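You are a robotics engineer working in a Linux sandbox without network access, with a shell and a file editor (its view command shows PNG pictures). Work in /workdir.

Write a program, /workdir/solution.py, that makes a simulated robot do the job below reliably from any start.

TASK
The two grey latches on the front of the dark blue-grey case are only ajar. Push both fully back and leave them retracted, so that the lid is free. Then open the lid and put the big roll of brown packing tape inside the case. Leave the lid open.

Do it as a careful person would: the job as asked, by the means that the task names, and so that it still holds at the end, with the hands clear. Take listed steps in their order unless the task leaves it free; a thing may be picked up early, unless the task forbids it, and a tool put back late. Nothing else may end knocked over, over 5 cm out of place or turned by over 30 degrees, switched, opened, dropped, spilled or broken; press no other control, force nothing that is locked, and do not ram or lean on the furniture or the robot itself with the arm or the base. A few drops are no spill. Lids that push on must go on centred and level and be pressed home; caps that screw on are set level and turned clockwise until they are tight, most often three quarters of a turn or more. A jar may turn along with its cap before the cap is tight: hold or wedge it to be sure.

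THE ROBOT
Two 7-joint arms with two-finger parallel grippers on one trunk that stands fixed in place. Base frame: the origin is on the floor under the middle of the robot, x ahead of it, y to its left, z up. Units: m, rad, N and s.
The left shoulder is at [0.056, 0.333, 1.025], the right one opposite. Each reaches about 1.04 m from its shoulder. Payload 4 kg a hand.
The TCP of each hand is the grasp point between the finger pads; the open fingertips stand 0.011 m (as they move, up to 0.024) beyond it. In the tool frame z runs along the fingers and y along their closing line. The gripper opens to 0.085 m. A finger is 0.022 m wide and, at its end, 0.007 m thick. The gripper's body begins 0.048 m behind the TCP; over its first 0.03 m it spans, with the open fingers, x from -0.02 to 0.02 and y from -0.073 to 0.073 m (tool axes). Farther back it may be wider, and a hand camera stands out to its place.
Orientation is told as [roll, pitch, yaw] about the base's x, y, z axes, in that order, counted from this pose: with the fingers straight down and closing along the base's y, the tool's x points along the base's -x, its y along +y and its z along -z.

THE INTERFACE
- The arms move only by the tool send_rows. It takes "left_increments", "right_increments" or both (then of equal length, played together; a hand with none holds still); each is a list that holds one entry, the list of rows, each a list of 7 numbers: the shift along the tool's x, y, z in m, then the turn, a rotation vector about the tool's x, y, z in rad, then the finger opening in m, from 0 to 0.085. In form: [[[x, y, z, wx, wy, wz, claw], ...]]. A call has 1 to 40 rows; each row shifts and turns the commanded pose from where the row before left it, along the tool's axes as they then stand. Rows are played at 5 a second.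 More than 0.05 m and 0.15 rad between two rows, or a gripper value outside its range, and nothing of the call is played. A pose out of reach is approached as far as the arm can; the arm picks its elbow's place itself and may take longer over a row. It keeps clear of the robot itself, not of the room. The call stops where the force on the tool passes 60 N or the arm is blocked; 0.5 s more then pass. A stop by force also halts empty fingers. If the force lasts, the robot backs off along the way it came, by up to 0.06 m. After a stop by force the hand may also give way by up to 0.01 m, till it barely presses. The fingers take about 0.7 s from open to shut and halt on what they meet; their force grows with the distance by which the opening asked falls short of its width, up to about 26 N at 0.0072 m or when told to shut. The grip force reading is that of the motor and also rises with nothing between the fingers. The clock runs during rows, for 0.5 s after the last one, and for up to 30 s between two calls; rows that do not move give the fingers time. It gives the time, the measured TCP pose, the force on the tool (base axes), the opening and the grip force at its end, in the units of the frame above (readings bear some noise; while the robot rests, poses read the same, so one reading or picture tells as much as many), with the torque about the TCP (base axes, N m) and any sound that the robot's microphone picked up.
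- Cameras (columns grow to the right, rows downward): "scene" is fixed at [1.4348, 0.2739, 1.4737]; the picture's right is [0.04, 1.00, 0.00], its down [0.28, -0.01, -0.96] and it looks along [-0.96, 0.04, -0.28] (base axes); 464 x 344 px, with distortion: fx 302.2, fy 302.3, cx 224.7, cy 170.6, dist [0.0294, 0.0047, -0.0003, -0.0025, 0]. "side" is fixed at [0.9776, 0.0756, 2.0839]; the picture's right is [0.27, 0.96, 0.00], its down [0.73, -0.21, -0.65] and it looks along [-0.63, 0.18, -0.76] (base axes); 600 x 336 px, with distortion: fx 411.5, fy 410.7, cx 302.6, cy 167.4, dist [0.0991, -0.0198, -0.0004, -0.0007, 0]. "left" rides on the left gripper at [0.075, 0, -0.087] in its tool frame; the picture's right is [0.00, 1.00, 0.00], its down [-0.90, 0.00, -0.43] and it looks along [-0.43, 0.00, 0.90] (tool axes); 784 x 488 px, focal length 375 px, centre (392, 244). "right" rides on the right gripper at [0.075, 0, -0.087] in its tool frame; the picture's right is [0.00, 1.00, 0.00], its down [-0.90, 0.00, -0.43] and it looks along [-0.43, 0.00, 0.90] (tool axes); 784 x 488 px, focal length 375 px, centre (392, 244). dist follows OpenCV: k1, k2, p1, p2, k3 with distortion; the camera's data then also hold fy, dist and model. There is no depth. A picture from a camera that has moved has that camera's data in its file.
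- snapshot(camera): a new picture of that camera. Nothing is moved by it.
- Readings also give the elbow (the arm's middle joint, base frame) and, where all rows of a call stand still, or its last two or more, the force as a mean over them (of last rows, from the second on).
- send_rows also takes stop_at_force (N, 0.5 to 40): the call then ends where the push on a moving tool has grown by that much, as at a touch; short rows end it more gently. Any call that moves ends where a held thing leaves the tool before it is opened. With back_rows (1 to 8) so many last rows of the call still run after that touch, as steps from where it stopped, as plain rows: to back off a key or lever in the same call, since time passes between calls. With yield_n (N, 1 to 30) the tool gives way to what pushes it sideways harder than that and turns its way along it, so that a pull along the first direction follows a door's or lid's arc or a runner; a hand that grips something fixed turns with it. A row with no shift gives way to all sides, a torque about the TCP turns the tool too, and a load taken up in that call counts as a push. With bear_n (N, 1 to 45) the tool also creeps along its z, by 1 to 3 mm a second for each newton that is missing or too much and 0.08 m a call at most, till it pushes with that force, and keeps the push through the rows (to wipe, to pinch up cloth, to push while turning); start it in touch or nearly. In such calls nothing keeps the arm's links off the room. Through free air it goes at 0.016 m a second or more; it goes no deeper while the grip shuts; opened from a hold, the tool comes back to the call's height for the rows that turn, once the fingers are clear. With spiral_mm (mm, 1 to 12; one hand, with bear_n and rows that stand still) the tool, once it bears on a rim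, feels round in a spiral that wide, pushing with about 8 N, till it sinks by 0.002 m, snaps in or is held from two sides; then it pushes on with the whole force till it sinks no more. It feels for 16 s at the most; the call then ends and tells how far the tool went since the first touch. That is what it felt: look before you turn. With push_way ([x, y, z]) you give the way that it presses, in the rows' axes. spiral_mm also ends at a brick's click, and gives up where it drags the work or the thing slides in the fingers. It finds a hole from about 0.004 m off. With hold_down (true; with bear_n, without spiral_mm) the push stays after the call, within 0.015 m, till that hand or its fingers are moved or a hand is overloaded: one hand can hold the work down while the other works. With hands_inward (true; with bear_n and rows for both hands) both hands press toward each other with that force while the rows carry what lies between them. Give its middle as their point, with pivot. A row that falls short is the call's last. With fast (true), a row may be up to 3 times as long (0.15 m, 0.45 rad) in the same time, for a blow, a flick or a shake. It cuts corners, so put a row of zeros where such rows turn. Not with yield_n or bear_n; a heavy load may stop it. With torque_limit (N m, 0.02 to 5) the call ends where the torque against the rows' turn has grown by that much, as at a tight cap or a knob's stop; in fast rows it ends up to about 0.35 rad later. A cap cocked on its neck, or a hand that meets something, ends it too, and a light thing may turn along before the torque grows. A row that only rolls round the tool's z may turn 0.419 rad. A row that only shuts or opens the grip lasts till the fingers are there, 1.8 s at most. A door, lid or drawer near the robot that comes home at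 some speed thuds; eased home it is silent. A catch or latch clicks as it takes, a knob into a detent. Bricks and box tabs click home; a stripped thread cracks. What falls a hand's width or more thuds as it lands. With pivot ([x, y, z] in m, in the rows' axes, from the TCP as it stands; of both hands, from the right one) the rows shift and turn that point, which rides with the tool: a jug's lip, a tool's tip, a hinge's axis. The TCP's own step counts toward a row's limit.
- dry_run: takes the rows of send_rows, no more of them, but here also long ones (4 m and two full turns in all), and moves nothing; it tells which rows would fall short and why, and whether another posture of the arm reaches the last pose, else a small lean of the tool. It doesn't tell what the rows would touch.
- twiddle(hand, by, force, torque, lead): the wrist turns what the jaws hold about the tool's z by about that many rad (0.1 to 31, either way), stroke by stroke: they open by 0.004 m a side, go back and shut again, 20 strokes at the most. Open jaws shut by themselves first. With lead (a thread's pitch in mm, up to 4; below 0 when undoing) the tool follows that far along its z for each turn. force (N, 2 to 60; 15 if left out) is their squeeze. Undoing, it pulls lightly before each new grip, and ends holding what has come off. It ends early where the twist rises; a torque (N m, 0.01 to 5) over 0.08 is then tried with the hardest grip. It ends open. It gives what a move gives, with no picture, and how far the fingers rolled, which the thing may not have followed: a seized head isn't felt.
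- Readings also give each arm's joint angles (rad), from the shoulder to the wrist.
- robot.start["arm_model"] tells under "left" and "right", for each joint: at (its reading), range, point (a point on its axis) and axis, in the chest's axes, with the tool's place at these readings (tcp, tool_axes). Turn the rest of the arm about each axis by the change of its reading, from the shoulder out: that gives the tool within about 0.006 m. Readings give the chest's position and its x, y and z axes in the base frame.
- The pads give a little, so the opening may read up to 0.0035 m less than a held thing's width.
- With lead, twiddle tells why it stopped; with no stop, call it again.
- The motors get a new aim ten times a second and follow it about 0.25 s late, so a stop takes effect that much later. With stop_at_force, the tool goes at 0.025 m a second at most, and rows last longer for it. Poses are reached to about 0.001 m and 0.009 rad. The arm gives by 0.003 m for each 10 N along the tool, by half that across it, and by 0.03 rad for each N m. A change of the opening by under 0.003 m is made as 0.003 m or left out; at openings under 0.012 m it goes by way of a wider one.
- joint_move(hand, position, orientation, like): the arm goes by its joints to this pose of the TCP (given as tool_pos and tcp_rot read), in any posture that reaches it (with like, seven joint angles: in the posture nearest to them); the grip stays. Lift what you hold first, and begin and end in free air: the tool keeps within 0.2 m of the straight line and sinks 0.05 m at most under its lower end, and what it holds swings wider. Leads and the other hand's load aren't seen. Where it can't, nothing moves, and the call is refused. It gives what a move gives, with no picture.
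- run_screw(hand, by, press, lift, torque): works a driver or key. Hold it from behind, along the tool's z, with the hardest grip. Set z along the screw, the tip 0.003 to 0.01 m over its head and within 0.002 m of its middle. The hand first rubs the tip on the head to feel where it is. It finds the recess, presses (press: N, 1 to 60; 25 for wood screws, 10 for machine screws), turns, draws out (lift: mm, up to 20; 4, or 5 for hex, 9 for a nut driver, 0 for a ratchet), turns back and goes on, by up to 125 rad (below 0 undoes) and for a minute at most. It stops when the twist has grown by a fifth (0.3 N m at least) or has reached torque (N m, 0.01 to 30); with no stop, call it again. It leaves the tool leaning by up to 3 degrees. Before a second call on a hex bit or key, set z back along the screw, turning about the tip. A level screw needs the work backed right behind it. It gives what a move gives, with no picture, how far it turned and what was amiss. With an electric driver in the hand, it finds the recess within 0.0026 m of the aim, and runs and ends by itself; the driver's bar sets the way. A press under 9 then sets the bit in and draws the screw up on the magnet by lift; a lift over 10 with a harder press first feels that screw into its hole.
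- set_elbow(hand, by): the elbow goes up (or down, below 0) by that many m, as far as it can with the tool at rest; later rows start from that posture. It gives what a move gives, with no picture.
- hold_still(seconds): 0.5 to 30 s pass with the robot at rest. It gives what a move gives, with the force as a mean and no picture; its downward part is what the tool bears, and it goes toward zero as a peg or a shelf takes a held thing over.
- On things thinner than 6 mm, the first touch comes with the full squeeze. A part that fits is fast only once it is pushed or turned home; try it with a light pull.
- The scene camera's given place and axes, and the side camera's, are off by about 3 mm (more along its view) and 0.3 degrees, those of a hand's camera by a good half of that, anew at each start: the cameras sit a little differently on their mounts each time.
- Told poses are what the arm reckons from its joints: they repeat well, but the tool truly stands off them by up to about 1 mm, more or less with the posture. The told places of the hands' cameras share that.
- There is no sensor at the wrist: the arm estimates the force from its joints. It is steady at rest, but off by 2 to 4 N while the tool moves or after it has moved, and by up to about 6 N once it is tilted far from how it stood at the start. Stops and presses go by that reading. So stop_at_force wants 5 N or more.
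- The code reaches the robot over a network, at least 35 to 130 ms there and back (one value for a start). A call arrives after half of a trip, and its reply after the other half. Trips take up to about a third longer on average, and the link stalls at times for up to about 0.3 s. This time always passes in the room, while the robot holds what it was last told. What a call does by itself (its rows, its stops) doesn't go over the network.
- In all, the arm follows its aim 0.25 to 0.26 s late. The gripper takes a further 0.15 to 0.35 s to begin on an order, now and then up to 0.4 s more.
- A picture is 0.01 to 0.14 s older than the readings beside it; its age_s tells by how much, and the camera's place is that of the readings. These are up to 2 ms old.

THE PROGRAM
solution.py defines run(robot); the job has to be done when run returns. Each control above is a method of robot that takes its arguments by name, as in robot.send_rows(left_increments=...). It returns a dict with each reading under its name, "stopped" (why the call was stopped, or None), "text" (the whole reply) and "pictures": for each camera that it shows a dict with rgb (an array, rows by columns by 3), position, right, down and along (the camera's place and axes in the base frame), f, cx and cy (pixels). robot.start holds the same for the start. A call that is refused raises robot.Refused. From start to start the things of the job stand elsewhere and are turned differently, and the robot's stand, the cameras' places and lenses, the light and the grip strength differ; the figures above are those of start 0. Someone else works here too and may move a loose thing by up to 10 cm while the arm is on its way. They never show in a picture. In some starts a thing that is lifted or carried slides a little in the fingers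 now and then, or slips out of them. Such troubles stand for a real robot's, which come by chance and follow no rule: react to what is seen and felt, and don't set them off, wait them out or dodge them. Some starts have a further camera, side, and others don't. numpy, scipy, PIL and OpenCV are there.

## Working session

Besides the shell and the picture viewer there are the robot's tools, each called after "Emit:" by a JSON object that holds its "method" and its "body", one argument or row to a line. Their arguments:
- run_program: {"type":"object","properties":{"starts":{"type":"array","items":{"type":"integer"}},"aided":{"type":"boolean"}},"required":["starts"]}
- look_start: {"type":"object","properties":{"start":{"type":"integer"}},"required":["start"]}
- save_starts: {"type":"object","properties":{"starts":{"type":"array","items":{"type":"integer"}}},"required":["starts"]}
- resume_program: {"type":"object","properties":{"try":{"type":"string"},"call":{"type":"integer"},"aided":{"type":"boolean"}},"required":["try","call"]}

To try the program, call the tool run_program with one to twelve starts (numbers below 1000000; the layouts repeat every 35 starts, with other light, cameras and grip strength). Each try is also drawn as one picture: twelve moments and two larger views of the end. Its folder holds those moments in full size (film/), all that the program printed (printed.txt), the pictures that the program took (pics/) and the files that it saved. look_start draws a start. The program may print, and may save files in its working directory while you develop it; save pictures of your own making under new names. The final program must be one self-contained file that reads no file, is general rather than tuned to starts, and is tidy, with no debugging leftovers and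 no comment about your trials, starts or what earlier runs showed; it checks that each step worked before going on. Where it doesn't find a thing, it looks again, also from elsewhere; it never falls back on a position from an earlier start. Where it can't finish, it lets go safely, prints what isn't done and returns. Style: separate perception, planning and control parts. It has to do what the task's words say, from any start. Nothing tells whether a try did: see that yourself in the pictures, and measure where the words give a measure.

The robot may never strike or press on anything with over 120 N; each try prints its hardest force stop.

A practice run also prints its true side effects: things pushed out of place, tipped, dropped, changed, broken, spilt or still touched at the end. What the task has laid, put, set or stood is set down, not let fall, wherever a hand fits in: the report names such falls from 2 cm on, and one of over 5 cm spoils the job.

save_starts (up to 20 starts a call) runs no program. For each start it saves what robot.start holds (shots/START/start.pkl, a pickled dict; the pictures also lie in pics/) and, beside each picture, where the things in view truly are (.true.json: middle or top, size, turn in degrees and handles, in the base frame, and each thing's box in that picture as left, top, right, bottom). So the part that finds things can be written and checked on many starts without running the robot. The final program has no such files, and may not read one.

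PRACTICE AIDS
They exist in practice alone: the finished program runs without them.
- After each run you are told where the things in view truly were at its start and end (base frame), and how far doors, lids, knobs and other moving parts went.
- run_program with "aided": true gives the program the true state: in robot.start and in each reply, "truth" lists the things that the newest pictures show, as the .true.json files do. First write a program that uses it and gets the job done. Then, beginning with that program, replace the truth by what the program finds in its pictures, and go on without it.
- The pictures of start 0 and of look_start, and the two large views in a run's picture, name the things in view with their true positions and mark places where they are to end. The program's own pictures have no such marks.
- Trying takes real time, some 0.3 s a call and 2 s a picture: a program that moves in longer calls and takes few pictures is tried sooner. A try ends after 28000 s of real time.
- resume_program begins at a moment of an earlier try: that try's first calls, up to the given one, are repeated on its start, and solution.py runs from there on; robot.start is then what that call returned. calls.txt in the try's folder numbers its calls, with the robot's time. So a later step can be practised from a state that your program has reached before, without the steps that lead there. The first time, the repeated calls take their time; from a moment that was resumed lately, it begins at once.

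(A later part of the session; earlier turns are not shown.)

```bash
cd /workdir; cat src/c_case.py src/d_roll.py
```

```text
def visible_edges(view, case, boxes, spacing):
    """The points on the edges of these boxes of the case that the view shows, and the edges' directions."""
    points, directions = map(np.vstack, zip(*(box.edges(spacing) for box in boxes)))
    eye = case.to_local(view.position)
    seen = view.project(case.to_base(points))[1]
    for box in case_boxes(case.lid) + boxes:
        seen &= ~box.blocks(eye, points)
    return case.to_base(points[seen]), directions[seen] @ case.R.T


def case_outline(view, case):
    return visible_edges(view, case, case_boxes(case.lid), 0.01)


def edge_axes(view, points, directions):
    """The pixels of points on an edge, and the directions along and across that edge in the picture."""
    pixels = view.project(points)[0]
    along = unit(view.project(points + 0.002 * directions)[0] - pixels + 1e-9)
    return pixels, along, along[:, ::-1] * [1, -1]


def colour_step(view, pixels, way):
    return view.sample(view.log, pixels + 0.75 * way) - view.sample(view.log, pixels - 0.75 * way)


def edge_support(view, points, directions, slack):
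    """How many of the points lie within slack (m) of an edge of the picture that runs their way."""
    if not len(points):
        return 0.0
    pixels, along, across = edge_axes(view, points, directions)
    span = np.maximum(1.0, slack * view.focal[0] / np.linalg.norm(points - view.position, axis=1))
    spots = pixels[:, None] + (span[:, None] * np.linspace(-1, 1, 7))[..., None] * across[:, None]
    steps = [np.sqrt((colour_step(view, spots, way[:, None]) ** 2).mean(-1)) for way in (across, along)]
    return float(np.clip((steps[0] - 2.5 * steps[1] - 0.01).max(1) / 0.03, 0, 1).sum())


def match_edges(view, points, directions, reach):
    """For each point, the clearest edge of the picture within reach (m) of it.

    Gives the gap to that edge (m), how the gap shrinks as the point moves (camera axes),
    the size of a pixel at the point, and the trust in the match."""
    local = (points - view.position) @ view.axes.T
    pixel = local[:, 2] / view.focal[0]
    shares = np.linspace(-1, 1, 41)
    span = np.clip(reach / pixel, 2.5, 30)
    pixels, along, across = (part[:, None, None] for part in edge_axes(view, points, directions))
    spots = pixels + (span[:, None] * shares)[..., None, None] * across + np.array([-3.0, -1.0, 1.0, 3.0])[:, None] * along
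    strength = np.sqrt((colour_step(view, spots, across).mean(2) ** 2).mean(-1))
    across = across[:, 0, 0]
    best = (strength * np.exp(-0.7 * shares ** 2)).argmax(1)
    trust = np.clip((strength[np.arange(len(best)), best] - 0.015) / 0.06, 0, 1) * (np.abs(shares[best]) < 1)
    slope = np.column_stack([across, -(across * local[:, :2]).sum(1) / local[:, 2]])
    return shares[best] * span * pixel, slope, pixel, trust


def fit_edges(views, place, outline, reaches, calibrate=False):
    """Move a thing on the table till its outline lies on the pictures' edges, searching ever nearer.

    With calibrate, the mounts of the cameras are corrected along with it."""
    mounts = list(dict.fromkeys(view.mount for view in views)) if calibrate else []
    prior = np.concatenate([[0.02, 0.02, 0.1]] + [mount.spread for mount in mounts]) ** -2.0
    for reach in reaches:
        matches = []
        for view in views:
            points, directions = outline(view, place)
            if len(points) < 8:
                continue
            gap, slope, pixel, trust = match_edges(view, points, directions, reach)
            pull = slope @ view.axes
            by_mount = -np.column_stack([slope, np.cross((points - view.position) @ view.axes.T, slope)])
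            J = np.column_stack([pull[:, :2], np.cross(points - place.origin, pull)[:, 2]]
                                + [by_mount * (mount is view.mount) for mount in mounts])
            matches.append((J, gap, np.hypot(0.4 * pixel, 0.0006), trust))
        if not matches:
            break
        J, gap, noise, trust = map(np.concatenate, zip(*matches))
        known = np.concatenate([np.zeros(3)] + [mount.error for mount in mounts])
        step = np.zeros(len(prior))
        for tolerance in np.geomspace(reach, reach / 5, 8):
            weight = trust / (8 * noise ** 2) / (1 + ((gap - J @ step) / np.maximum(tolerance, noise)) ** 2) ** 2
            step = np.linalg.solve((J.T * weight) @ J + np.diag(prior), (J.T * weight) @ gap - prior * known)
        place = replace(place, x=place.x + step[0], y=place.y + step[1], yaw=place.yaw + step[2])
        for mount, change in zip(mounts, step[3:].reshape(-1, 6)):
            mount.error += change
    return place


def oriented_edge_maps(view, bins=12):
    """For each direction of a line: from 0 to 1, how clearly such a line passes near each pixel."""
    gx, gy = (cv2.Sobel(view.log, cv2.CV_32F, *order) / 8 for order in ((1, 0), (0, 1)))
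    maps = []
    for angle in np.arange(bins) * np.pi / bins:
        across = np.sqrt(((gy * np.cos(angle) - gx * np.sin(angle)) ** 2).mean(2))
        along = np.sqrt(((gx * np.cos(angle) + gy * np.sin(angle)) ** 2).mean(2))
        clear = np.clip((across - 2.0 * along - 0.01) / 0.05, 0, 1).astype(np.float32)
        maps.append(cv2.dilate(cv2.GaussianBlur(clear, (0, 0), 0.8), np.ones((5, 5), np.uint8)))
    return np.array(maps)


def grid_within_reach(step, least_distance, z):
    grid = np.stack(np.meshgrid(np.arange(-0.5, 1.3, step), np.arange(-1.4, 1.4, step), [z]), -1).reshape(-1, 3)
    distance = np.hypot(grid[:, 0], grid[:, 1])
    return grid[(distance > least_distance) & (distance < 1.4)]


def search_case(views, count=8):
    """The likeliest places of the shut case on the table; its front and back are not told apart."""
    grid = grid_within_reach(0.02, 0.35, 0.0)
    disc = np.vstack([circle(radius, 10, LID_TOP_Z) for radius in (0.04, 0.1)])
    bad, seen = np.zeros(len(grid)), np.zeros(len(grid))
    for view in views:
        pixels, ok = view.project(grid[:, None] + disc)
        bad += (view.blemishes[view.index(pixels)] * ok).sum(1)
        seen += ok.sum(1)
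    grid = grid[(seen >= 8) & (bad < 0.3 * seen)]
    if not len(grid):
        return []

    box = body_box(LID_TOP_Z)
    points, directions = box.edges(0.04)
    top = np.array([[x, y, LID_TOP_Z] for x in np.linspace(-0.145, 0.145, 7) for y in np.linspace(-0.105, 0.105, 5)])
    middle, half = np.add(box.low, box.high) / 2, np.subtract(box.high, box.low) / 2
    outward = np.sign(points - middle) * (directions == 0)
    yaws = np.radians(np.arange(0, 180, 4))
    score = np.zeros((len(yaws), len(grid)))
    for view in views:
        maps = oriented_edge_maps(view)
        for i, yaw in enumerate(yaws):
            R = rotation(Z_AXIS, yaw)
            world = grid[:, None] + points @ R.T
            pixels, ok = view.project(world)
            eye = (view.position - grid) @ R - middle
            ok &= (eye[:, None] * outward > half).any(-1)
            run = view.project(world + 0.01 * directions @ R.T)[0] - pixels
            which = np.rint(np.arctan2(run[..., 1], run[..., 0]) * len(maps) / np.pi).astype(int) % len(maps)
            score[i] += ((maps[(which, *view.index(pixels))] - 0.25) * ok).sum(1)
            pixels, ok = view.project(grid[:, None] + top @ R.T)
            score[i] += ((0.2 - view.blemishes[view.index(pixels)]) * ok).sum(1)
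    found = []
    for _ in range(count):
        i, j = np.unravel_index(score.argmax(), score.shape)
        found.append(Case(grid[j, 0], grid[j, 1], yaws[i]))
        score[np.ix_(np.abs(np.sin(yaws - yaws[i])) < 0.2, np.linalg.norm(grid - grid[j], axis=1) < 0.05)] = -1e9
    return found


def case_evidence(views, case):
    """How well the pictures bear out a case at this place: clear edges around plain faces."""
    faces = [] if case.lid else [[x, y, LID_TOP_Z] for x in np.linspace(-0.155, 0.155, 10) for y in np.linspace(-0.115, 0.115, 8)]
    for z in np.linspace(0.85, 0.98, 4):
        faces += [[x, s * CASE_HALF_Y, z] for x in np.linspace(-0.15, 0.15, 6) for s in (-1, 1)]
        faces += [[s * CASE_HALF_X, y, z] for y in np.linspace(-0.11, 0.11, 5) for s in (-1, 1)]
    faces, boxes = np.array(faces), case_boxes(case.lid)
    total, count = 0.0, 0
    for view in views:
        points, directions = visible_edges(view, case, boxes, 0.015)
        pixels, ok = view.project(case.to_base(faces))
        ok &= ~np.any([box.blocks(case.to_local(view.position), faces) for box in boxes], 0)
        total += edge_support(view, points, directions, 0.002) - view.blemishes[view.index(pixels[ok])].sum()
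        count += len(points)
    return total / (count + 30)


def best_case(views, guesses, reach):
    """How sure the best fitting of these cases is, and that case (None if there are no guesses)."""
    fits = [fit_edges(views, guess, case_outline, reach / np.array([1, 2, 4, 8])) for guess in guesses]
    return max(((case_evidence(views, case), case) for case in fits), key=lambda entry: entry[0], default=(0.0, None))


def places_around(case, span, count):
    shifts = itertools.product(np.linspace(-span, span, count), repeat=2)
    return [replace(case, x=case.x + dx, y=case.y + dy) for dx, dy in shifts]


def outline_score(views, case, boxes, spacing, slack):
    """The length of the edges of these boxes that the pictures bear out, less a toll on all that they should show."""
    outlines = [visible_edges(view, case, boxes, spacing) for view in views]
    return spacing * sum(edge_support(view, points, directions, slack) - 0.4 * len(points)
                         for view, (points, directions) in zip(views, outlines))


def latch_angle(view, case, x):
    """How far the latch at x stands back, or None if it is not seen there."""
    score, angle = max((outline_score([view], place, latch_boxes(x, angle), 0.002, 0.0015), angle)
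                       for place in places_around(case, 0.003, 3) for angle in np.radians(np.arange(0, 81, 5)))
    return angle if score > 0.06 else None


def lid_angle(views, case):
    return max(np.linspace(0, LID_STOP, 8), key=lambda a: outline_score(views, replace(case, lid=a), [lid_box(a)], 0.01, 0.004))


def in_sight(view, case, points):
    """Pixels of base-frame points, and whether each is in sight past the case."""
    pixels, seen = view.project(points)
    if case:
        for box in wall_boxes() + [lid_box(case.lid)]:
            seen &= ~box.blocks(case.to_local(view.position), case.to_local(points))
    return pixels, seen


def roll_outline(view, roll, case):
    """The points on the roll's four rims and two flanks that the view shows, and the edges' directions."""
    eye = (view.position - roll.origin) @ roll.R
    half = ROLL_HEIGHT / 2 - 0.0005
    rims = np.vstack([circle(radius, 48, z) for radius in (ROLL_OUTER, ROLL_INNER) for z in (half, -half)])
    graze = np.arccos(min(ROLL_OUTER / np.hypot(*eye[:2]), 1.0))
    flanks = np.array([ROLL_OUTER * heading(np.arctan2(eye[1], eye[0]) + side * graze) + z * Z_AXIS
                       for side in (-1, 1) for z in np.linspace(-0.7, 0.7, 5) * half])
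    points = np.vstack([rims, flanks])
    directions = np.vstack([unit(np.cross(Z_AXIS, rims)), np.tile(Z_AXIS, (len(flanks), 1))])
    way = points[:, None] + unit(eye - points)[:, None] * np.geomspace(0.003, 0.13, 30)[:, None]
    radius = np.hypot(way[..., 0], way[..., 1])
    covered = ((radius > ROLL_INNER + 0.0005) & (radius < ROLL_OUTER - 0.0005) & (np.abs(way[..., 2]) < half)).any(1)
    points, directions = points @ roll.R.T + roll.origin, directions @ roll.R.T
    seen = in_sight(view, case, points)[1] & ~covered
    return points[seen], directions[seen]


def tan_contrast(view, case, middles, R):
    """For rolls with these middles: how much more tan each is than its surroundings, and what share is in sight."""
    solid = np.vstack([circle(0.05, 12, z) for z in (-0.018, 0.018)]) @ R.T
    ray = unit(middles - view.position)
    across = unit(np.cross(ray, Z_AXIS + 1e-3))
    around = circle(0.075, 16)[:, :2] @ np.stack([across, np.cross(ray, across)], 1)
    means = []
    for offsets in (around, solid):
        pixels, seen = in_sight(view, case, middles[:, None] + offsets)
        means.append((view.tan[view.index(pixels)] * seen).sum(1) / np.maximum(seen.sum(1), 1))
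    return means[1] - means[0], seen.mean(1)


def search_roll(views, case, spots, upright, count=4):
    """The likeliest places of the roll on these spots, lying flat or standing upright."""
    middles = spots + (ROLL_OUTER if upright else ROLL_HEIGHT / 2) * Z_AXIS
    likely = np.zeros(len(middles), bool)
    for view in views:
        pixels, seen = view.project(middles[:, None] + circle(0.035, 4))
        likely |= (view.tan[view.index(pixels)] * seen).max(1) > 0.25
    middles = middles[likely]
    shapes = [Roll(0, 0, 0, yaw, np.pi / 2) for yaw in np.radians(range(0, 180, 15))] if upright else [Roll(0, 0, 0)]
    score = np.array([sum(np.prod(tan_contrast(view, case, middles, shape.R), 0) for view in views)
                      for shape in shapes])
    found = []
    while len(found) < count and score.size and score.max() > 0.1:
        i, j = np.unravel_index(score.argmax(), score.shape)
        found.append(Roll(*middles[j], shapes[i].yaw, shapes[i].tilt))
        score[:, np.linalg.norm(middles - middles[j], axis=1) < 0.03] = 0
    return found


def roll_evidence(views, case, roll):
    """How well the pictures bear out the roll at this place: clear rims on a tan patch."""
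    total, count = 0.0, 0
    for view in views:
        points, directions = roll_outline(view, roll, case)
        contrast = tan_contrast(view, case, roll.origin[None], roll.R)[0][0]
        total += edge_support(view, points, directions, 0.0015) * np.clip(contrast / 0.5, 0, 1)
        count += len(points)
    return total / (count + 15)


def find_roll(views, case, near=None, upright=False):
    """The roll on the table (within a hand's width of near, if that is given), or None."""
    def outline(view, roll):
        return roll_outline(view, roll, case)

    spots = grid_within_reach(0.01, 0.2, TABLE_Z)
    spots = spots[body_box().distance(case.to_local(spots + 0.05 * Z_AXIS)) > 0.015]
    if near:
        spots = spots[np.linalg.norm(spots - near.origin, axis=1) < 0.15]
    fits = [fit_edges(views, guess, outline, (0.012, 0.006, 0.003)) for guess in search_roll(views, case, spots, upright)]
    evidence = [max(roll_evidence(some, case, roll) for some in [views] + [[view] for view in views]) for roll in fits]
    return fits[np.argmax(evidence)] if max(evidence, default=0) > 0.6 else None


def roll_is_inside(views, case):
    """Whether a good part of the roll shows low down in the open case, where nothing else is tan."""
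    step = 0.008
    grid = case.to_base([[x, y, CASE_FLOOR_Z + 0.03] for x in np.arange(-0.16, 0.161, step) for y in np.arange(-0.12, 0.121, step)])
    for view in views:
        pixels, seen = in_sight(view, case, grid)
        if (view.tan[view.index(pixels[seen])] > 0.4).sum() * step ** 2 > 0.002:
            return True
    return False


def clutter(views, case, roll):
    """Spots on the table's plane that show colour instead of its grey: other things, or the floor past its edge."""
    spots = grid_within_reach(0.01, 0.2, TABLE_Z + 0.01)
    spots = spots[np.linalg.norm(spots - roll.origin, axis=1) < 0.8]
    busy = np.zeros(len(spots), bool)
    for view in views:
        pixels, seen = in_sight(view, case, spots)
        red, green, blue = view.log[view.index(pixels)].T
        past_roll = np.linalg.norm(np.cross(unit(spots - view.position), roll.origin - view.position), axis=1) > 0.075
        busy |= seen & ((green - np.maximum(red, blue) > 0.15) | (past_roll & (view.tan[view.index(pixels)] > 0.5)))
    return spots[busy]
```

```bash
cd /workdir; cat src/e_arm.py src/f_plan.py
```

```text
# ======================================================================================
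# Planning
# ======================================================================================

FINGER_HALF_WIDTH = 0.011
OPEN, OPEN_TIP, SHUT_TIP = 0.085, 0.011, 0.0235
CAMERA_IN_TOOL = np.array([0.075, 0.0, -0.087])
CAMERA_AXES_IN_TOOL = np.array([[0.0, -0.902, -0.431], [1.0, 0.0, 0.0], [0.0, -0.431, 0.902]])

# Balls (x, y, z, radius in the tool frame) that cover the hand behind its fingers, and the wrist.
HAND_BALLS = np.array(
    [[0, y, -0.072, 0.024] for y in (-0.05, -0.025, 0, 0.025, 0.05)]
    + [[0, 0, z, 0.043] for z in (-0.105, -0.135)]
    + [[0, 0, z, 0.048] for z in (-0.17, -0.21, -0.25)]
    + [[0.075, 0, -0.1, 0.033], [0.055, -0.025, -0.165, 0.025], [0.055, 0.025, -0.165, 0.025]])
# Balls along the arm: from joint, to joint, share of the way, radius.
LINK_BALLS = ([(1, 3, t, 0.055) for t in np.linspace(0.2, 0.85, 5)] + [(3, 5, 0.0, 0.07)]
              + [(3, 5, t, 0.05) for t in np.linspace(0.2, 0.8, 4)] + [(3, 5, 1.0, 0.062)])


class Arm:
    """Kinematics of one arm. Every method takes whole batches of postures."""

    def __init__(self, start, hand):
        model, chest = start["arm_model"][hand], np.asarray(start["chest position"], float)
        self.hand = hand
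        self.rest = np.asarray(model["at"], float)
        self.low, self.high = np.asarray(model["range"], float).T
        self.points = np.asarray(model["point"], float) + chest
        self.axes = unit(model["axis"])
        self.tcp = np.asarray(model["tcp"], float) + chest
        self.tool = Rotation.from_matrix(np.asarray(model["tool_axes"], float).T).as_matrix()
        self.cross = np.array([np.cross(np.eye(3), axis) for axis in self.axes])
        self.shoulder = np.array([*self.points[0, :2], self.points[1, 2]])

    def forward(self, q):
        """TCP, tool axes, and the places and axes of the joints."""
        turn = np.asarray(q) - self.rest
        R, shift = np.broadcast_to(np.eye(3), turn.shape[:-1] + (3, 3)), 0.0
        points, axes = [], []
        for i, cross in enumerate(self.cross):
            points.append(R @ self.points[i] + shift)
            axes.append(R @ self.axes[i])
            angle = turn[..., i, None, None]
            R = R @ (np.eye(3) + np.sin(angle) * cross + (1 - np.cos(angle)) * (cross @ cross))
            shift = points[-1] - R @ self.points[i]
        return R @ self.tcp + shift, R @ self.tool, np.stack(points, -2), np.stack(axes, -2)

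    def pose(self, q):
        return Pose(*self.forward(q)[:2])

    def solve(self, q, p, R, steps, settle=0.0):
        """Follow the shortest way in the joints to the poses (p, R), as the robot does.

        With settle, the spare freedom is used to draw the joints off their ends.
        Gives the postures and what is left of the error (m)."""
        for step in range(steps + 1):
            tcp, axes_now, points, axes = self.forward(q)
            turn = Rotation.from_matrix(R @ axes_now.swapaxes(-1, -2)).as_rotvec()
            error = np.concatenate([p - tcp, 0.25 * turn], -1)
            if step == steps:
                return q, np.linalg.norm(error, axis=-1)
            J = np.concatenate([np.cross(axes, tcp[:, None] - points), 0.25 * axes], -1).swapaxes(-1, -2)
            drift = -(settle if step < steps - 5 else 0.0) * ((2 * q - self.low - self.high) / (self.high - self.low)) ** 3
            wanted = error - (J @ drift[..., None])[..., 0]
            dq = drift + (J.swapaxes(-1, -2) @ np.linalg.solve(J @ J.swapaxes(-1, -2) + 2e-4 * np.eye(6), wanted[..., None]))[..., 0]
            q = np.clip(q + dq * np.minimum(1, 0.5 / (np.abs(dq).max(-1, keepdims=True) + 1e-9)), self.low, self.high)

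    def room(self, q):
        """How far the nearest joint is from its end (rad); a stretched elbow counts as at its end."""
        room = np.minimum(q - self.low, self.high - q)
        room[..., 3] = np.minimum(q[..., 3] - 0.25, self.high[3] - q[..., 3] + 0.1)
        return room.min(-1)

    def balls(self, q, tool_balls):
        """Centres and radii of balls that cover the arm's links, followed by those that ride on the tool."""
        tcp, R, points, _ = self.forward(q)
        links = np.stack([points[..., a, :] * (1 - t) + points[..., b, :] * t for a, b, t, _ in LINK_BALLS], -2)
        riding = tcp[..., None, :] + tool_balls[:, :3] @ R.swapaxes(-1, -2)
        return np.concatenate([links, riding], -2), np.r_[[ball[3] for ball in LINK_BALLS], tool_balls[:, 3]]

    def capsules(self, q):
        """The arm in one posture as an obstacle to the other: (from, to, radius)."""
        tcp, R, points, _ = self.forward(q)
        return [(self.shoulder * [1, 1, 0], self.shoulder, 0.06), (points[1], points[3], 0.065),
                (points[3], points[5], 0.065), (points[5], tcp - 0.03 * R[:, 2], 0.09)]


def finger_balls(opening):
    return np.array([[0, s * (opening / 2 + out), z, r] for s in (-1, 1)
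                     for out, z, r in ((0.003, 0.012, 0.013), (0.008, -0.012, 0.016), (0.018, -0.038, 0.018))])


def segment_distance(points, a, b):
    along = np.clip((points - a) @ (b - a) / ((b - a) @ (b - a) + 1e-12), 0, 1)
    return np.linalg.norm(points - a - along[..., None] * (b - a), axis=-1)


FITTINGS = Box((-0.15, -0.185, 1.0), (0.15, -CASE_HALF_Y, 1.065))
MAST = [(np.array([-0.08, 0, 0.7]), np.array([-0.08, 0, 1.5]), 0.04),
        (np.array([-0.08, 0, 1.55]), np.array([-0.08, 0, 1.55]), 0.13)]
CLUTTER_TOP_Z = 0.97
REAR_LIMIT_X = -0.4


@dataclass(frozen=True)
class Scene:
    """What an arm has to keep clear of at one point of a route."""
    case: Case
    boxes: list
    fingers: float = None            # their opening, or None where they are meant to touch the case
    hand_floor: float = CLUTTER_TOP_Z

    def clearance(self, arm, q, other_arm):
        tool_balls = HAND_BALLS if self.fingers is None else np.vstack([HAND_BALLS, finger_balls(self.fingers)])
        centres, radii = arm.balls(q, tool_balls)
        links = len(LINK_BALLS)
        floor = np.where(np.arange(len(radii)) < links, CLUTTER_TOP_Z - 0.04, self.hand_floor)
        gaps = [centres[..., 2] - floor, centres[..., 0] - REAR_LIMIT_X]
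        if self.case:
            local = self.case.to_local(centres)
            gaps += [box.distance(local) for box in self.boxes]
        gaps += [segment_distance(centres, a, b) - r - 0.02 for a, b, r in MAST + other_arm]
        gap = (np.min(gaps, 0) - radii).min(-1)
        column = segment_distance(centres[..., links - 2:, :], arm.shoulder * [1, 1, 0], arm.shoulder) - 0.075
        upper_arm = np.linalg.norm(centres[..., links:, None, :] - centres[..., None, :4, :], axis=-1).min(-1) - 0.065
        return np.minimum(gap, np.minimum((column - radii[links - 2:]).min(-1), (upper_arm - radii[links:]).min(-1)))


def free_air(case, opening=OPEN):
    """The scene for moves that are to touch nothing. A case that is not found yet may stand anywhere."""
    if case is None:
        return Scene(None, [], opening, LID_TOP_Z + 0.02)
    return Scene(case, case_boxes(case.lid) + [FITTINGS], opening)


@dataclass(frozen=True)
class Option:
    """One way to do a step: named waypoints in the base frame, and how little it is liked."""
    cost: float
    way: list                        # of (name, Pose)


@dataclass(frozen=True)
class Route:
    hand: str
    option: Option
    start: np.ndarray                # the posture at the first waypoint
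    cost: float


def seed_postures(arm, p, R):
    """Elbow-up postures with the wrist in the right direction, one for each of some turns of the wrist."""
    wrist = p - 0.31 * R[:, :, 2] - arm.shoulder
    base = np.arctan2(wrist[:, 1], wrist[:, 0]) * arm.axes[0, 2]
    seeds = []
    for q5, q6, q7 in ((0, 1, -1.5), (0, 1, 1.5), (0, -1, -1.5), (0, -1, 1.5)):
        seeds.append(np.column_stack([base, np.tile([0.5, 0, 1.4, q5, q6, q7], (len(p), 1))]))
    return seeds


def rank_routes(arm, q_now, other_arm, options, scenes, least_gap=0.008):
    """Play every option through on the arm's model, from several postures; the feasible ones, best first.

    All options have the same number of waypoints, and scenes holds one scene for each."""
    if not options:
        return []
    P = np.array([[pose.p for _, pose in option.way] for option in options])
    Rs = np.array([[pose.R for _, pose in option.way] for option in options])
    reach = np.linalg.norm(P - 0.31 * Rs[..., 2] - arm.shoulder, axis=-1)
    within = np.flatnonzero((reach.max(1) < 0.728) & (reach.min(1) > 0.25))
    if not len(within):
        return []
    seeds = seed_postures(arm, P[within, 0], Rs[within, 0]) + [np.tile(q_now, (len(within), 1))]
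    which = np.tile(within, len(seeds))
    q, error = arm.solve(np.vstack(seeds), P[which, 0], Rs[which, 0], steps=25, settle=0.3)
    start, room, gap, jump = q, np.full(len(q), np.inf), np.full(len(q), np.inf), np.zeros(len(q))
    for k, scene in enumerate(scenes):
        before = max(k - 1, 0)
        turns = Rotation.from_matrix(Rs[:, before].swapaxes(1, 2) @ Rs[:, k]).as_rotvec()
        shifts = P[:, k] - P[:, before]
        count = int(np.ceil(max(np.linalg.norm(shifts[which], axis=1).max() / 0.04,
                                np.linalg.norm(turns[which], axis=1).max() / 0.25, 1)))
        for share in np.arange(1, count + 1) / count:
            if k:
                aim = Rs[which, before] @ Rotation.from_rotvec(turns[which] * share).as_matrix()
                reached, error = arm.solve(q, P[which, before] + shifts[which] * share, aim, steps=3)
                jump, q = np.abs(reached - q).max(1), reached
            room = np.minimum(room, arm.room(q))
            gap = np.minimum(gap, scene.clearance(arm, q, other_arm))
            good = (error < 0.002) & (jump < 0.6) & (room > 0.12) & (gap > least_gap)
            which, q, start, room, gap = which[good], q[good], start[good], room[good], gap[good]
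            if not len(which):
                return []
    costs = (np.array([option.cost for option in options])[which] + 0.12 * np.abs(start - q_now).max(1)
             + 4 * np.maximum(0.5 - room, 0) + 40 * np.maximum(least_gap + 0.025 - gap, 0))
    return [Route(arm.hand, options[which[i]], start[i], costs[i]) for i in np.argsort(costs)]


def joint_line(q0, q1, count):
    return np.moveaxis(np.linspace(q0, q1, count), 0, -2)


def plan_transit(arm, q0, q1, scene, other_arm, rng, detour=False):
    """Postures to pass from q0 to q1 in straight, clear moves of the joints, or None."""
    ends = scene.clearance(arm, np.array([q0, q1]), other_arm)
    share = np.linspace(0, 1, 30)

    def clear(a, b, gap_a, gap_b):
        needed = np.minimum(0.04, np.minimum(gap_a + 0.1 * share, gap_b + 0.1 * (1 - share)) - 0.004)
        return (scene.clearance(arm, joint_line(a, b, len(share)), other_arm) > needed).all(-1)

    corners = [q0, q1] if not detour and clear(q0, q1, *ends) else None
    for spread in (0.25, 0.5, 0.9):
        if corners:
            break
        vias = q0 + (q1 - q0) * rng.uniform(0.1, 0.9, (200, 1)) + rng.normal(0, spread, (200, 7))
        vias = np.clip(vias, arm.low + 0.3, arm.high - 0.3)
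        vias = vias[scene.clearance(arm, vias, other_arm) > 0.05]
        vias = vias[clear(q0, vias, ends[0], 1.0) & clear(vias, q1, 1.0, ends[1])]
        if len(vias):
            corners = [q0, vias[(np.linalg.norm(vias - q0, axis=1) + np.linalg.norm(vias - q1, axis=1)).argmin()], q1]
    return corners and [q for a, b in zip(corners, corners[1:]) for q in short_hops(arm, a, b)]


def short_hops(arm, q0, q1):
    """Split a move of the joints till the tool keeps near a straight line in each part."""
    path = arm.forward(joint_line(q0, q1, 20))[0]
    if segment_distance(path, path[0], path[-1]).max() < 0.15 and path[:, 2].min() > path[[0, -1], 2].min() - 0.035:
        return [q1]
    middle = (q0 + q1) / 2
    return short_hops(arm, q0, middle) + short_hops(arm, middle, q1)
```

```bash
cd /workdir; cat src/g_opts.py src/h_ctl.py
```

```text
def camera_pose(eye, target, spin):
    """The tool pose that puts its camera at eye with the target above the fingers in the picture."""
    z = unit(target - eye)
    upright = tool_axes(z, np.cross(z, Z_AXIS + 1e-3))
    camera = upright @ rotation(Z_AXIS, spin) @ rotation(X_AXIS, -0.2)
    R = Rotation.from_matrix(camera @ CAMERA_AXES_IN_TOOL.T).as_matrix()
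    return Pose(eye - R @ CAMERA_IN_TOOL, R)


def look_options(case, target, distance, bearings, elevations, rng, count=120):
    """Views of the target from within these ranges of bearing and elevation, their middles preferred."""
    options = []
    for a, b, spin in rng.uniform(-1, 1, (count, 3)):
        bearing, elevation = np.interp(a, (-1, 1), bearings), np.interp(b, (-1, 1), elevations)
        eye = target + distance * (np.cos(elevation) * heading(bearing) + np.sin(elevation) * Z_AXIS)
        cost = 0.4 * (a * a + b * b) + 0.8 * np.sin(spin * np.pi) ** 2
        options.append(Option(cost, [("ready", camera_pose(eye, target, spin * np.pi))]))
    return options, [free_air(case)]


def park_options(case, arm):
    """Places beside the shoulder, clear of the case however far its lid is open."""
    side = np.sign(arm.shoulder[1])
    options = [Option(0.02 * abs(bearing - 100), [("ready", Pose(spot, rotation(Z_AXIS, yaw) @ TOOL_DOWN))])
               for bearing in (70, 100, 130) for yaw in np.radians(np.arange(0, 360, 45))
               for spot in [arm.shoulder + 0.3 * heading(side * np.radians(bearing)) + 0.2 * Z_AXIS]]
    scene = free_air(case)
    return options, [replace(scene, boxes=scene.boxes + [lid_box(angle) for angle in np.linspace(0, LID_STOP, 6)])]


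def near_side(case):
    """-1 or 1: at which end of the case's x the robot stands."""
    return 1.0 if case.to_local(np.zeros(3))[0] > 0 else -1.0


def latch_options(case, x):
    """The shut fingers lie slantwise on the hook of the latch and carry it round to its stop."""
    options = []
    for slope, skew, flip in itertools.product(np.radians([30, 40]), np.radians(np.arange(-60, 61, 15)), (-1, 1)):
        under = np.array([0, -np.sin(slope), -np.cos(slope)])
        inward = np.array([0, np.cos(slope), -np.sin(slope)])
        z = np.cos(skew) * inward + np.sin(skew) * X_AXIS
        R = tool_axes(z, flip * np.cross(under, z))
        lead = FINGER_HALF_WIDTH * np.sin(skew)
        offset = -0.009 * under + (0.009 - abs(lead)) * inward + lead * X_AXIS - SHUT_TIP * z
        arc = [Pose(latch_tip(x, angle) + offset, R) for angle in np.linspace(LATCH_AJAR, LATCH_STOP + 0.18, 12)]
        clear = arc[0].backed(0.065).shifted([0, -0.008, 0.025])
        way = ([("ready", clear), ("above", arc[0].shifted([0, -0.003, 0.015]))] + [("push", pose) for pose in arc]
               + [("leave", arc[-1].shifted([0, -0.005, 0.04])), ("leave", clear)])
        options.append(Option(0.4 * abs(skew) + slope, [(name, case.place(pose)) for name, pose in way]))
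    return options, [Scene(case, case_boxes(0))] * len(options[0].way)


def jaw_axes(swing, slope, pitch, flip):
    """Axes of jaws that close along the lid's normal: swung round it, sloped about the hinge and pitched."""
    level = np.array([[flip, 0, 0], [0, 0, 1], [0, -flip, 0]])
    return rotation(X_AXIS, -slope) @ rotation(Z_AXIS, -swing) @ rotation(X_AXIS, -pitch) @ level


LID_ANGLES = np.radians([4, 9, 15, 22, 29, 36, 43, 50, 54, 59, 63, 67, 71, 76, 81, 86, 92, 99, 105])


def under_keeper(corner, R):
    """The open tool (case frame) with the leading corner of its lower pad at this point."""
    lead = FINGER_HALF_WIDTH * R[:, 0] * np.sign(R[1, 0])
    return Pose(corner - lead + OPEN / 2 * R[:, 1] * np.sign(R[2, 1]) - OPEN_TIP * R[:, 2], R)


def lid_options(case, rng, count=400):
    """The lower of the open fingers lifts the lid by a latch's keeper, while the upper one reaches over its top.

    Near its balance, where it is light, the fingers slide farther on and along to the nearer corner.
    The lid lies loosely between them all the way, and they ease it over to its stop."""
    away = -near_side(case)
    options = []
    for _ in range(count):
        far, early, flip = rng.random() < 0.45, rng.random() < 0.4, rng.choice((-1, 1))
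        keeper_x = away * LATCH_XS[far]
        last_x = keeper_x if far and rng.random() < 0.4 else -away * (CASE_HALF_X - 0.024)
        first, entering = rng.uniform((42, 10), (55, 45)) if far else rng.uniform((48, 30), (84, 84))
        last = rng.uniform(5, 45) if last_x == keeper_x else rng.uniform(40, 100)
        entry, moved, turned = np.radians((54, 67, 80) if early else (76, 86, 99))
        knots = (0, entry / 2, entry, moved if far else entry + 0.01, turned, LID_STOP)
        swings = np.radians([first, first + (entering - first) * rng.random(), entering, entering, (entering + 3 * last) / 4, last])
        pitches = np.radians(np.r_[0, 0, 0, 0, rng.choice((0, 0, -8, -15), 2)])
        corner = np.array([keeper_x + away * np.interp(swings[:3].max(), (1.0, 1.4), (0.006, 0.0)),
                           -CASE_HALF_Y - 0.001, KEEPER_UNDERSIDE_Z])

        def axes(angle, slope=0.0):
            return jaw_axes(away * np.interp(angle, knots, swings), slope, np.interp(angle, knots, pitches), flip)

        def riding(angle):
            slope = np.interp(angle, (entry - 0.4, entry - 0.07), np.radians([12, 16 if early else 12]))
            inset = np.interp(angle, (0.1, entry - 0.07, entry), (0, 0.003, 0.013 if early else 0.003))
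            return under_keeper(corner + [0, inset, -0.2 * inset], axes(angle, slope)).with_lid(angle)

        def caging(angle):
            x = np.interp(angle, (entry + 0.05, moved + 0.07), (keeper_x if far else last_x, last_x))
            height = (RIM_Z + LID_TOP_Z) / 2 - 0.03 * np.sin(np.interp(angle, knots, pitches))
            return Pose([x, 0.02 - CASE_HALF_Y, height] - OPEN_TIP * axes(angle)[:, 2], axes(angle)).with_lid(angle)

        hook = riding(0.0).shifted([0, 0, -0.0065])
        way = ([("ready", hook.backed(0.04).shifted([0, -0.035, 0.004])), ("near", hook.shifted([-away * 0.005, -0.02, 0.002])),
                ("hook", hook)] + [("swing", riding(angle) if angle <= entry else caging(angle)) for angle in LID_ANGLES]
               + [("leave", caging(LID_STOP).backed(0.085))])
        cost = (0.6 * far + 0.3 * early + 1.5 * max(swings[:3].max() - 1.2, 0)
                + 0.4 * np.abs(np.diff(swings)).sum() + np.abs(pitches).max())
        options.append(Option(cost, [(name, case.place(pose)) for name, pose in way]))
    return options, [Scene(case, case_boxes(angle)) for angle in (0, 0, 0, *LID_ANGLES, LID_STOP)]


GRIP_DEPTH, GRIP_TIP, GRIP_OPENING, RELEASE_OPENING = 0.04, 0.022, 0.052, 0.042


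def roll_grip(bearing, tilt, flip):
    """The tool as it pinches the roll's wall, told from the middle of the roll.

    It points down, tilted about its closing line toward the bearing."""
    outward = heading(bearing + np.pi / 2) * flip[0]
    z = np.sin(tilt) * heading(bearing) - np.cos(tilt) * Z_AXIS
    depth = GRIP_DEPTH * np.cos(tilt) ** 1.2
    tips = (outward * (ROLL_OUTER + ROLL_INNER) / 2 + heading(bearing) * depth * np.tan(tilt) / 2
            + Z_AXIS * (ROLL_HEIGHT / 2 - depth + FINGER_HALF_WIDTH * np.sin(tilt)))
    return Pose(tips - GRIP_TIP * z, tool_axes(z, flip[1] * np.cross(outward, z)))


def bearing_of(point, seen_from):
    return np.arctan2(point[1] - seen_from[1], point[0] - seen_from[0])


def nearness(clutter, points, margin):
    """From 0 to 1: how far into the margin around these points the clutter comes."""
    gaps = np.linalg.norm(clutter[:, None, :2] - np.asarray(points)[:, :2], axis=-1)
    return max(1 - gaps.min(initial=margin) / margin, 0.0)


def carry_options(case, roll, shoulder, spots, clutter, rng, count=400):
    """Pinch the roll by its wall, carry it over the table and the rim, and set it down flat on one of the spots."""
    start = roll.origin
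    clutter = clutter[np.linalg.norm(clutter - start, axis=1) < 0.2]
    options = []
    for spot in spots[rng.integers(len(spots), size=count)]:
        end = spot + ROLL_HEIGHT / 2 * Z_AXIS
        inside = body_box().distance(case.to_local(end)) < 0
        tilt = np.radians(rng.choice((0, 0, 8, 16, 24) if inside else np.arange(0, 60, 8)))
        lean = np.radians(rng.choice((0, 15, 30))) * inside
        aside, turn = rng.normal(0, (0.5 if tilt else 2.0, 0.4))
        grip = roll_grip(bearing_of(start, shoulder) + aside, tilt, rng.choice((-1, 1), 2))
        turn += (bearing_of(end, shoulder) - bearing_of(start, shoulder) + np.pi) % (2 * np.pi) - np.pi

        def held(middle, turned=0.0, leaned=0.0):
            R = rotation(heading(bearing_of(middle, shoulder) - np.pi / 2), leaned) @ rotation(Z_AXIS, turned * turn)
            return Pose(middle + R @ grip.p, R @ grip.R)

        top = RIM_Z + 0.03 + ROLL_HEIGHT / 2 + ROLL_OUTER * np.sin(lean) if inside else start[2] + 0.1
        x, y, _ = case.to_local(start)
        out = case.to_base([x, min(y, -0.27), start[2] + 0.06])
        before = case.to_base([(x + case.to_local(end)[0]) / 2, -0.27, top]) if inside else out
        lowering = [held(np.array([*end[:2], z]), 1, share * lean)
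                    for z, share in ((top, 1), ((top + end[2]) / 2 + 0.01, 0.3), (end[2] + 0.04, 0), (end[2] - 0.012, 0))]
        way = [("ready", held(start).backed(0.13)), ("near", held(start).backed(0.05)), ("grasp", held(start)),
               ("lift", held(start + 0.025 * Z_AXIS)), ("carry", held(out)), ("carry", held(before, 0.5 * inside, lean)),
               *zip(("over", "lower", "lower", "set"), lowering)]
        fingers = start + grip.p + finger_balls(GRIP_OPENING)[:, :3] @ grip.R.T
        camera_beyond = grip.R[:, 0] @ case.R[:, 0] * -near_side(case)
        cost = (2.0 * tilt + 0.8 * lean + 0.1 * abs(turn) + 0.25 * max(camera_beyond, 0)
                + 4.0 * nearness(clutter, fingers[fingers[:, 2] < TABLE_Z + 0.045], 0.035))
        options.append(Option(cost, way))
    boxes = wall_boxes() + [lid_box(case.lid), FITTINGS]
    return options, [Scene(case, boxes, GRIP_OPENING, TABLE_Z - 0.03)] * len(options[0].way)


def spots_inside(case):
    return case.to_base([[x, y, CASE_FLOOR_Z] for x in np.linspace(-0.085, 0.085, 7) for y in np.linspace(-0.045, 0.045, 5)])


def spots_in_front(case, roll, clutter):
    """Bare spots on the table before the case to which the roll could be brought, the nearest to the case first."""
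    spots = case.to_base([[x, y, TABLE_Z] for y in (-0.28, -0.33, -0.38, -0.43) for x in (0, -0.05, 0.05, -0.1, 0.1)])
    return [spot for spot in spots if not nearness(clutter, [spot], 0.1) and np.linalg.norm(spot - roll.origin) > 0.06]


# ======================================================================================
# Control
# ======================================================================================

class Body:
    """The robot's arms and cameras, behind a few plain commands."""

    def __init__(self, robot):
        self.robot, self.reading = robot, robot.start
        self.arms = {hand: Arm(robot.start, hand) for hand in HANDS}
        self.fixed_cameras = [name for name in robot.start["pictures"] if name not in HANDS]
        self.mounts = {name: Mount(name in HANDS) for name in (*HANDS, *self.fixed_cameras)}
        self.aims = {hand: self.pose(hand) for hand in HANDS}
        self.openings = dict.fromkeys(HANDS, OPEN)

    def joints(self, hand):
        return np.asarray(self.reading[f"{hand}_joint angles"], float)

    def pose(self, hand):
        turn = Rotation.from_euler("xyz", self.reading[f"{hand}_tcp_rot"]).as_matrix()
        return Pose(np.asarray(self.reading[f"{hand}_tool_pos"], float), turn @ TOOL_DOWN)

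    def width(self, hand):
        return self.reading[f"{hand}_width"]

    def send(self, hand, rows, **options):
        """Play the rows; whether all of them were played in full."""
        for first in range(0, len(rows), 40):
            self.reading = self.robot.send_rows(**{f"{hand}_increments": [rows[first:first + 40]]}, **options)
            if self.reading["stopped"] or "out of reach" in self.reading["text"]:
                self.aims[hand] = self.pose(hand)
                return False
        return True

    def follow(self, hand, poses, step=0.035, turn=0.1, **options):
        """Go straight from pose to pose, in rows of at most this step (m) and turn (rad)."""
        rows = []
        for pose in poses:
            at = self.aims[hand]
            spin = Rotation.from_matrix(at.R.T @ pose.R).as_rotvec()
            count = int(np.ceil(max(np.linalg.norm(pose.p - at.p) / step, np.linalg.norm(spin) / turn, 1)))
            for i in range(count):
                axes = at.R @ rotation(spin, i / count)
                rows.append(np.r_[(pose.p - at.p) @ axes / count, spin / count, self.openings[hand]].tolist())
            self.aims[hand] = pose
        return self.send(hand, rows, **options)

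    def grip(self, hand, opening):
        if opening != self.openings[hand]:
            self.openings[hand] = opening
            self.send(hand, [[0.0] * 6 + [opening]] * 3)

    def take_posture(self, hand, q):
        """Go there by the joints; whether the arm arrived."""
        pose = self.arms[hand].pose(q)
        angles = Rotation.from_matrix(pose.R @ TOOL_DOWN).as_euler("xyz")
        try:
            self.reading = self.robot.joint_move(hand=hand, position=pose.p.tolist(), orientation=angles.tolist(), like=q.tolist())
        except self.robot.Refused:
            return False
        self.aims[hand] = self.pose(hand)
        return not self.reading["stopped"] and np.abs(self.joints(hand) - q).max() < 0.5

    def view(self, camera, picture=None):
        """A picture (a new one, if none is given) with the robot's own arms marked as hidden."""
        view = View(picture or self.robot.snapshot(camera=camera)["pictures"][camera], self.mounts[camera])
        for hand, arm in self.arms.items():
            fingers = finger_balls(self.width(hand))
            if hand == camera:
                pose, balls = self.pose(hand), np.vstack([fingers, HAND_BALLS[:5]])
                view.hide(pose.p + balls[:, :3] @ pose.R.T, balls[:, 3] + 0.002)
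            else:
                centres, radii = arm.balls(self.joints(hand), np.vstack([HAND_BALLS, fingers]))
                view.hide(centres, radii + 0.008)
        return view

    def fixed_views(self):
        return [self.view(camera) for camera in self.fixed_cameras]


class Trip:
    """A route under way. It knows how far along the tool is, so that it can go back as well as on."""

    def __init__(self, body, route):
        self.body, self.hand = body, route.hand
        self.names, self.poses = map(list, zip(*route.option.way))
        self.place = 0

    def correct(self, planned, found, names=None):
        """Move waypoints (all, if none are named) along with a thing that is not quite where it was planned for."""
        R = found.R @ planned.R.T
        for i, pose in enumerate(self.poses):
            if names is None or self.names[i] in names:
                self.poses[i] = Pose(found.origin + R @ (pose.p - planned.origin), R @ pose.R)

    def to(self, name, **options):
        """Go on, or back, to the last waypoint of this name; whether the tool got there unhindered."""
        goal = len(self.names) - 1 - self.names[::-1].index(name)
        way = 1 if goal >= self.place else -1
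        order = [i for i in range(len(self.poses))[::way] if way * self.place < way * i <= way * goal] or [goal]
        corners = [self.body.aims[self.hand].p] + [self.poses[i].p for i in order]
        arrived = self.body.follow(self.hand, [self.poses[i] for i in order], **options)
        if arrived:
            self.place = goal
        else:
            gaps = [segment_distance(self.body.pose(self.hand).p, a, b) for a, b in zip(corners, corners[1:])]
            self.place = order[np.argmin(gaps)] - way / 2
        return arrived


def other(hand):
    return HANDS[1 - HANDS.index(hand)]


class Pilot:
    """Chooses routes and brings an arm to their start, with the other arm parked out of the way."""

    def __init__(self, body, rng):
        self.body, self.rng = body, rng

    def capsules(self, hand, q=None):
        return self.body.arms[hand].capsules(self.body.joints(hand) if q is None else q)

    def parking(self, hand, case):
        """The posture in which the arm waits."""
        arm, q = self.body.arms[hand], self.body.joints(hand)
        routes = rank_routes(arm, q, [], *park_options(case, arm), least_gap=0.02)
        return routes[0].start if routes else q

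    def travel(self, hand, q, case):
        """Take the arm through free air to this posture, by a detour if the first way fails."""
        for attempt in range(4):
            scene = free_air(case, self.body.width(hand))
            hops = plan_transit(self.body.arms[hand], self.body.joints(hand), q, scene,
                                self.capsules(other(hand)), self.rng, detour=attempt > 0)
            if hops and all(self.body.take_posture(hand, hop) for hop in hops):
                return True
        return False

    def park(self, hand, case):
        q = self.parking(hand, case)
        there = np.linalg.norm(self.body.arms[hand].pose(q).p - self.body.pose(hand).p) < 0.03
        return there or self.travel(hand, q, case)

    def park_both(self, case):
        waiting = [hand for hand in HANDS if not self.park(hand, case)]
        return all([self.park(hand, case) for hand in waiting])

    def routes(self, make, case, hands=HANDS, rounds=1, least_gap=0.008):
        """The feasible routes among the options that make(arm) draws, best first; it draws on while there are none."""
        parked = {hand: self.capsules(other(hand), self.parking(other(hand), case)) for hand in hands}
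        found = []
        for drawn in range(4 * rounds):
            if found and drawn >= rounds:
                break
            gap = least_gap if drawn < 2 * rounds else least_gap / 2
            for hand in hands:
                arm = self.body.arms[hand]
                found += rank_routes(arm, self.body.joints(hand), parked[hand], *make(arm), gap)
        return sorted(found, key=lambda route: route.cost)

    def begin(self, routes, case, opening=OPEN):
        """The trip along the best of the routes whose start can be reached, or None."""
        for route in routes[:6]:
            if self.park(other(route.hand), case) or self.park_both(case):
                self.body.grip(route.hand, opening)
                trip = Trip(self.body, route)
                if self.travel(route.hand, route.start, case) and trip.to("ready"):
                    return trip
        return None
```

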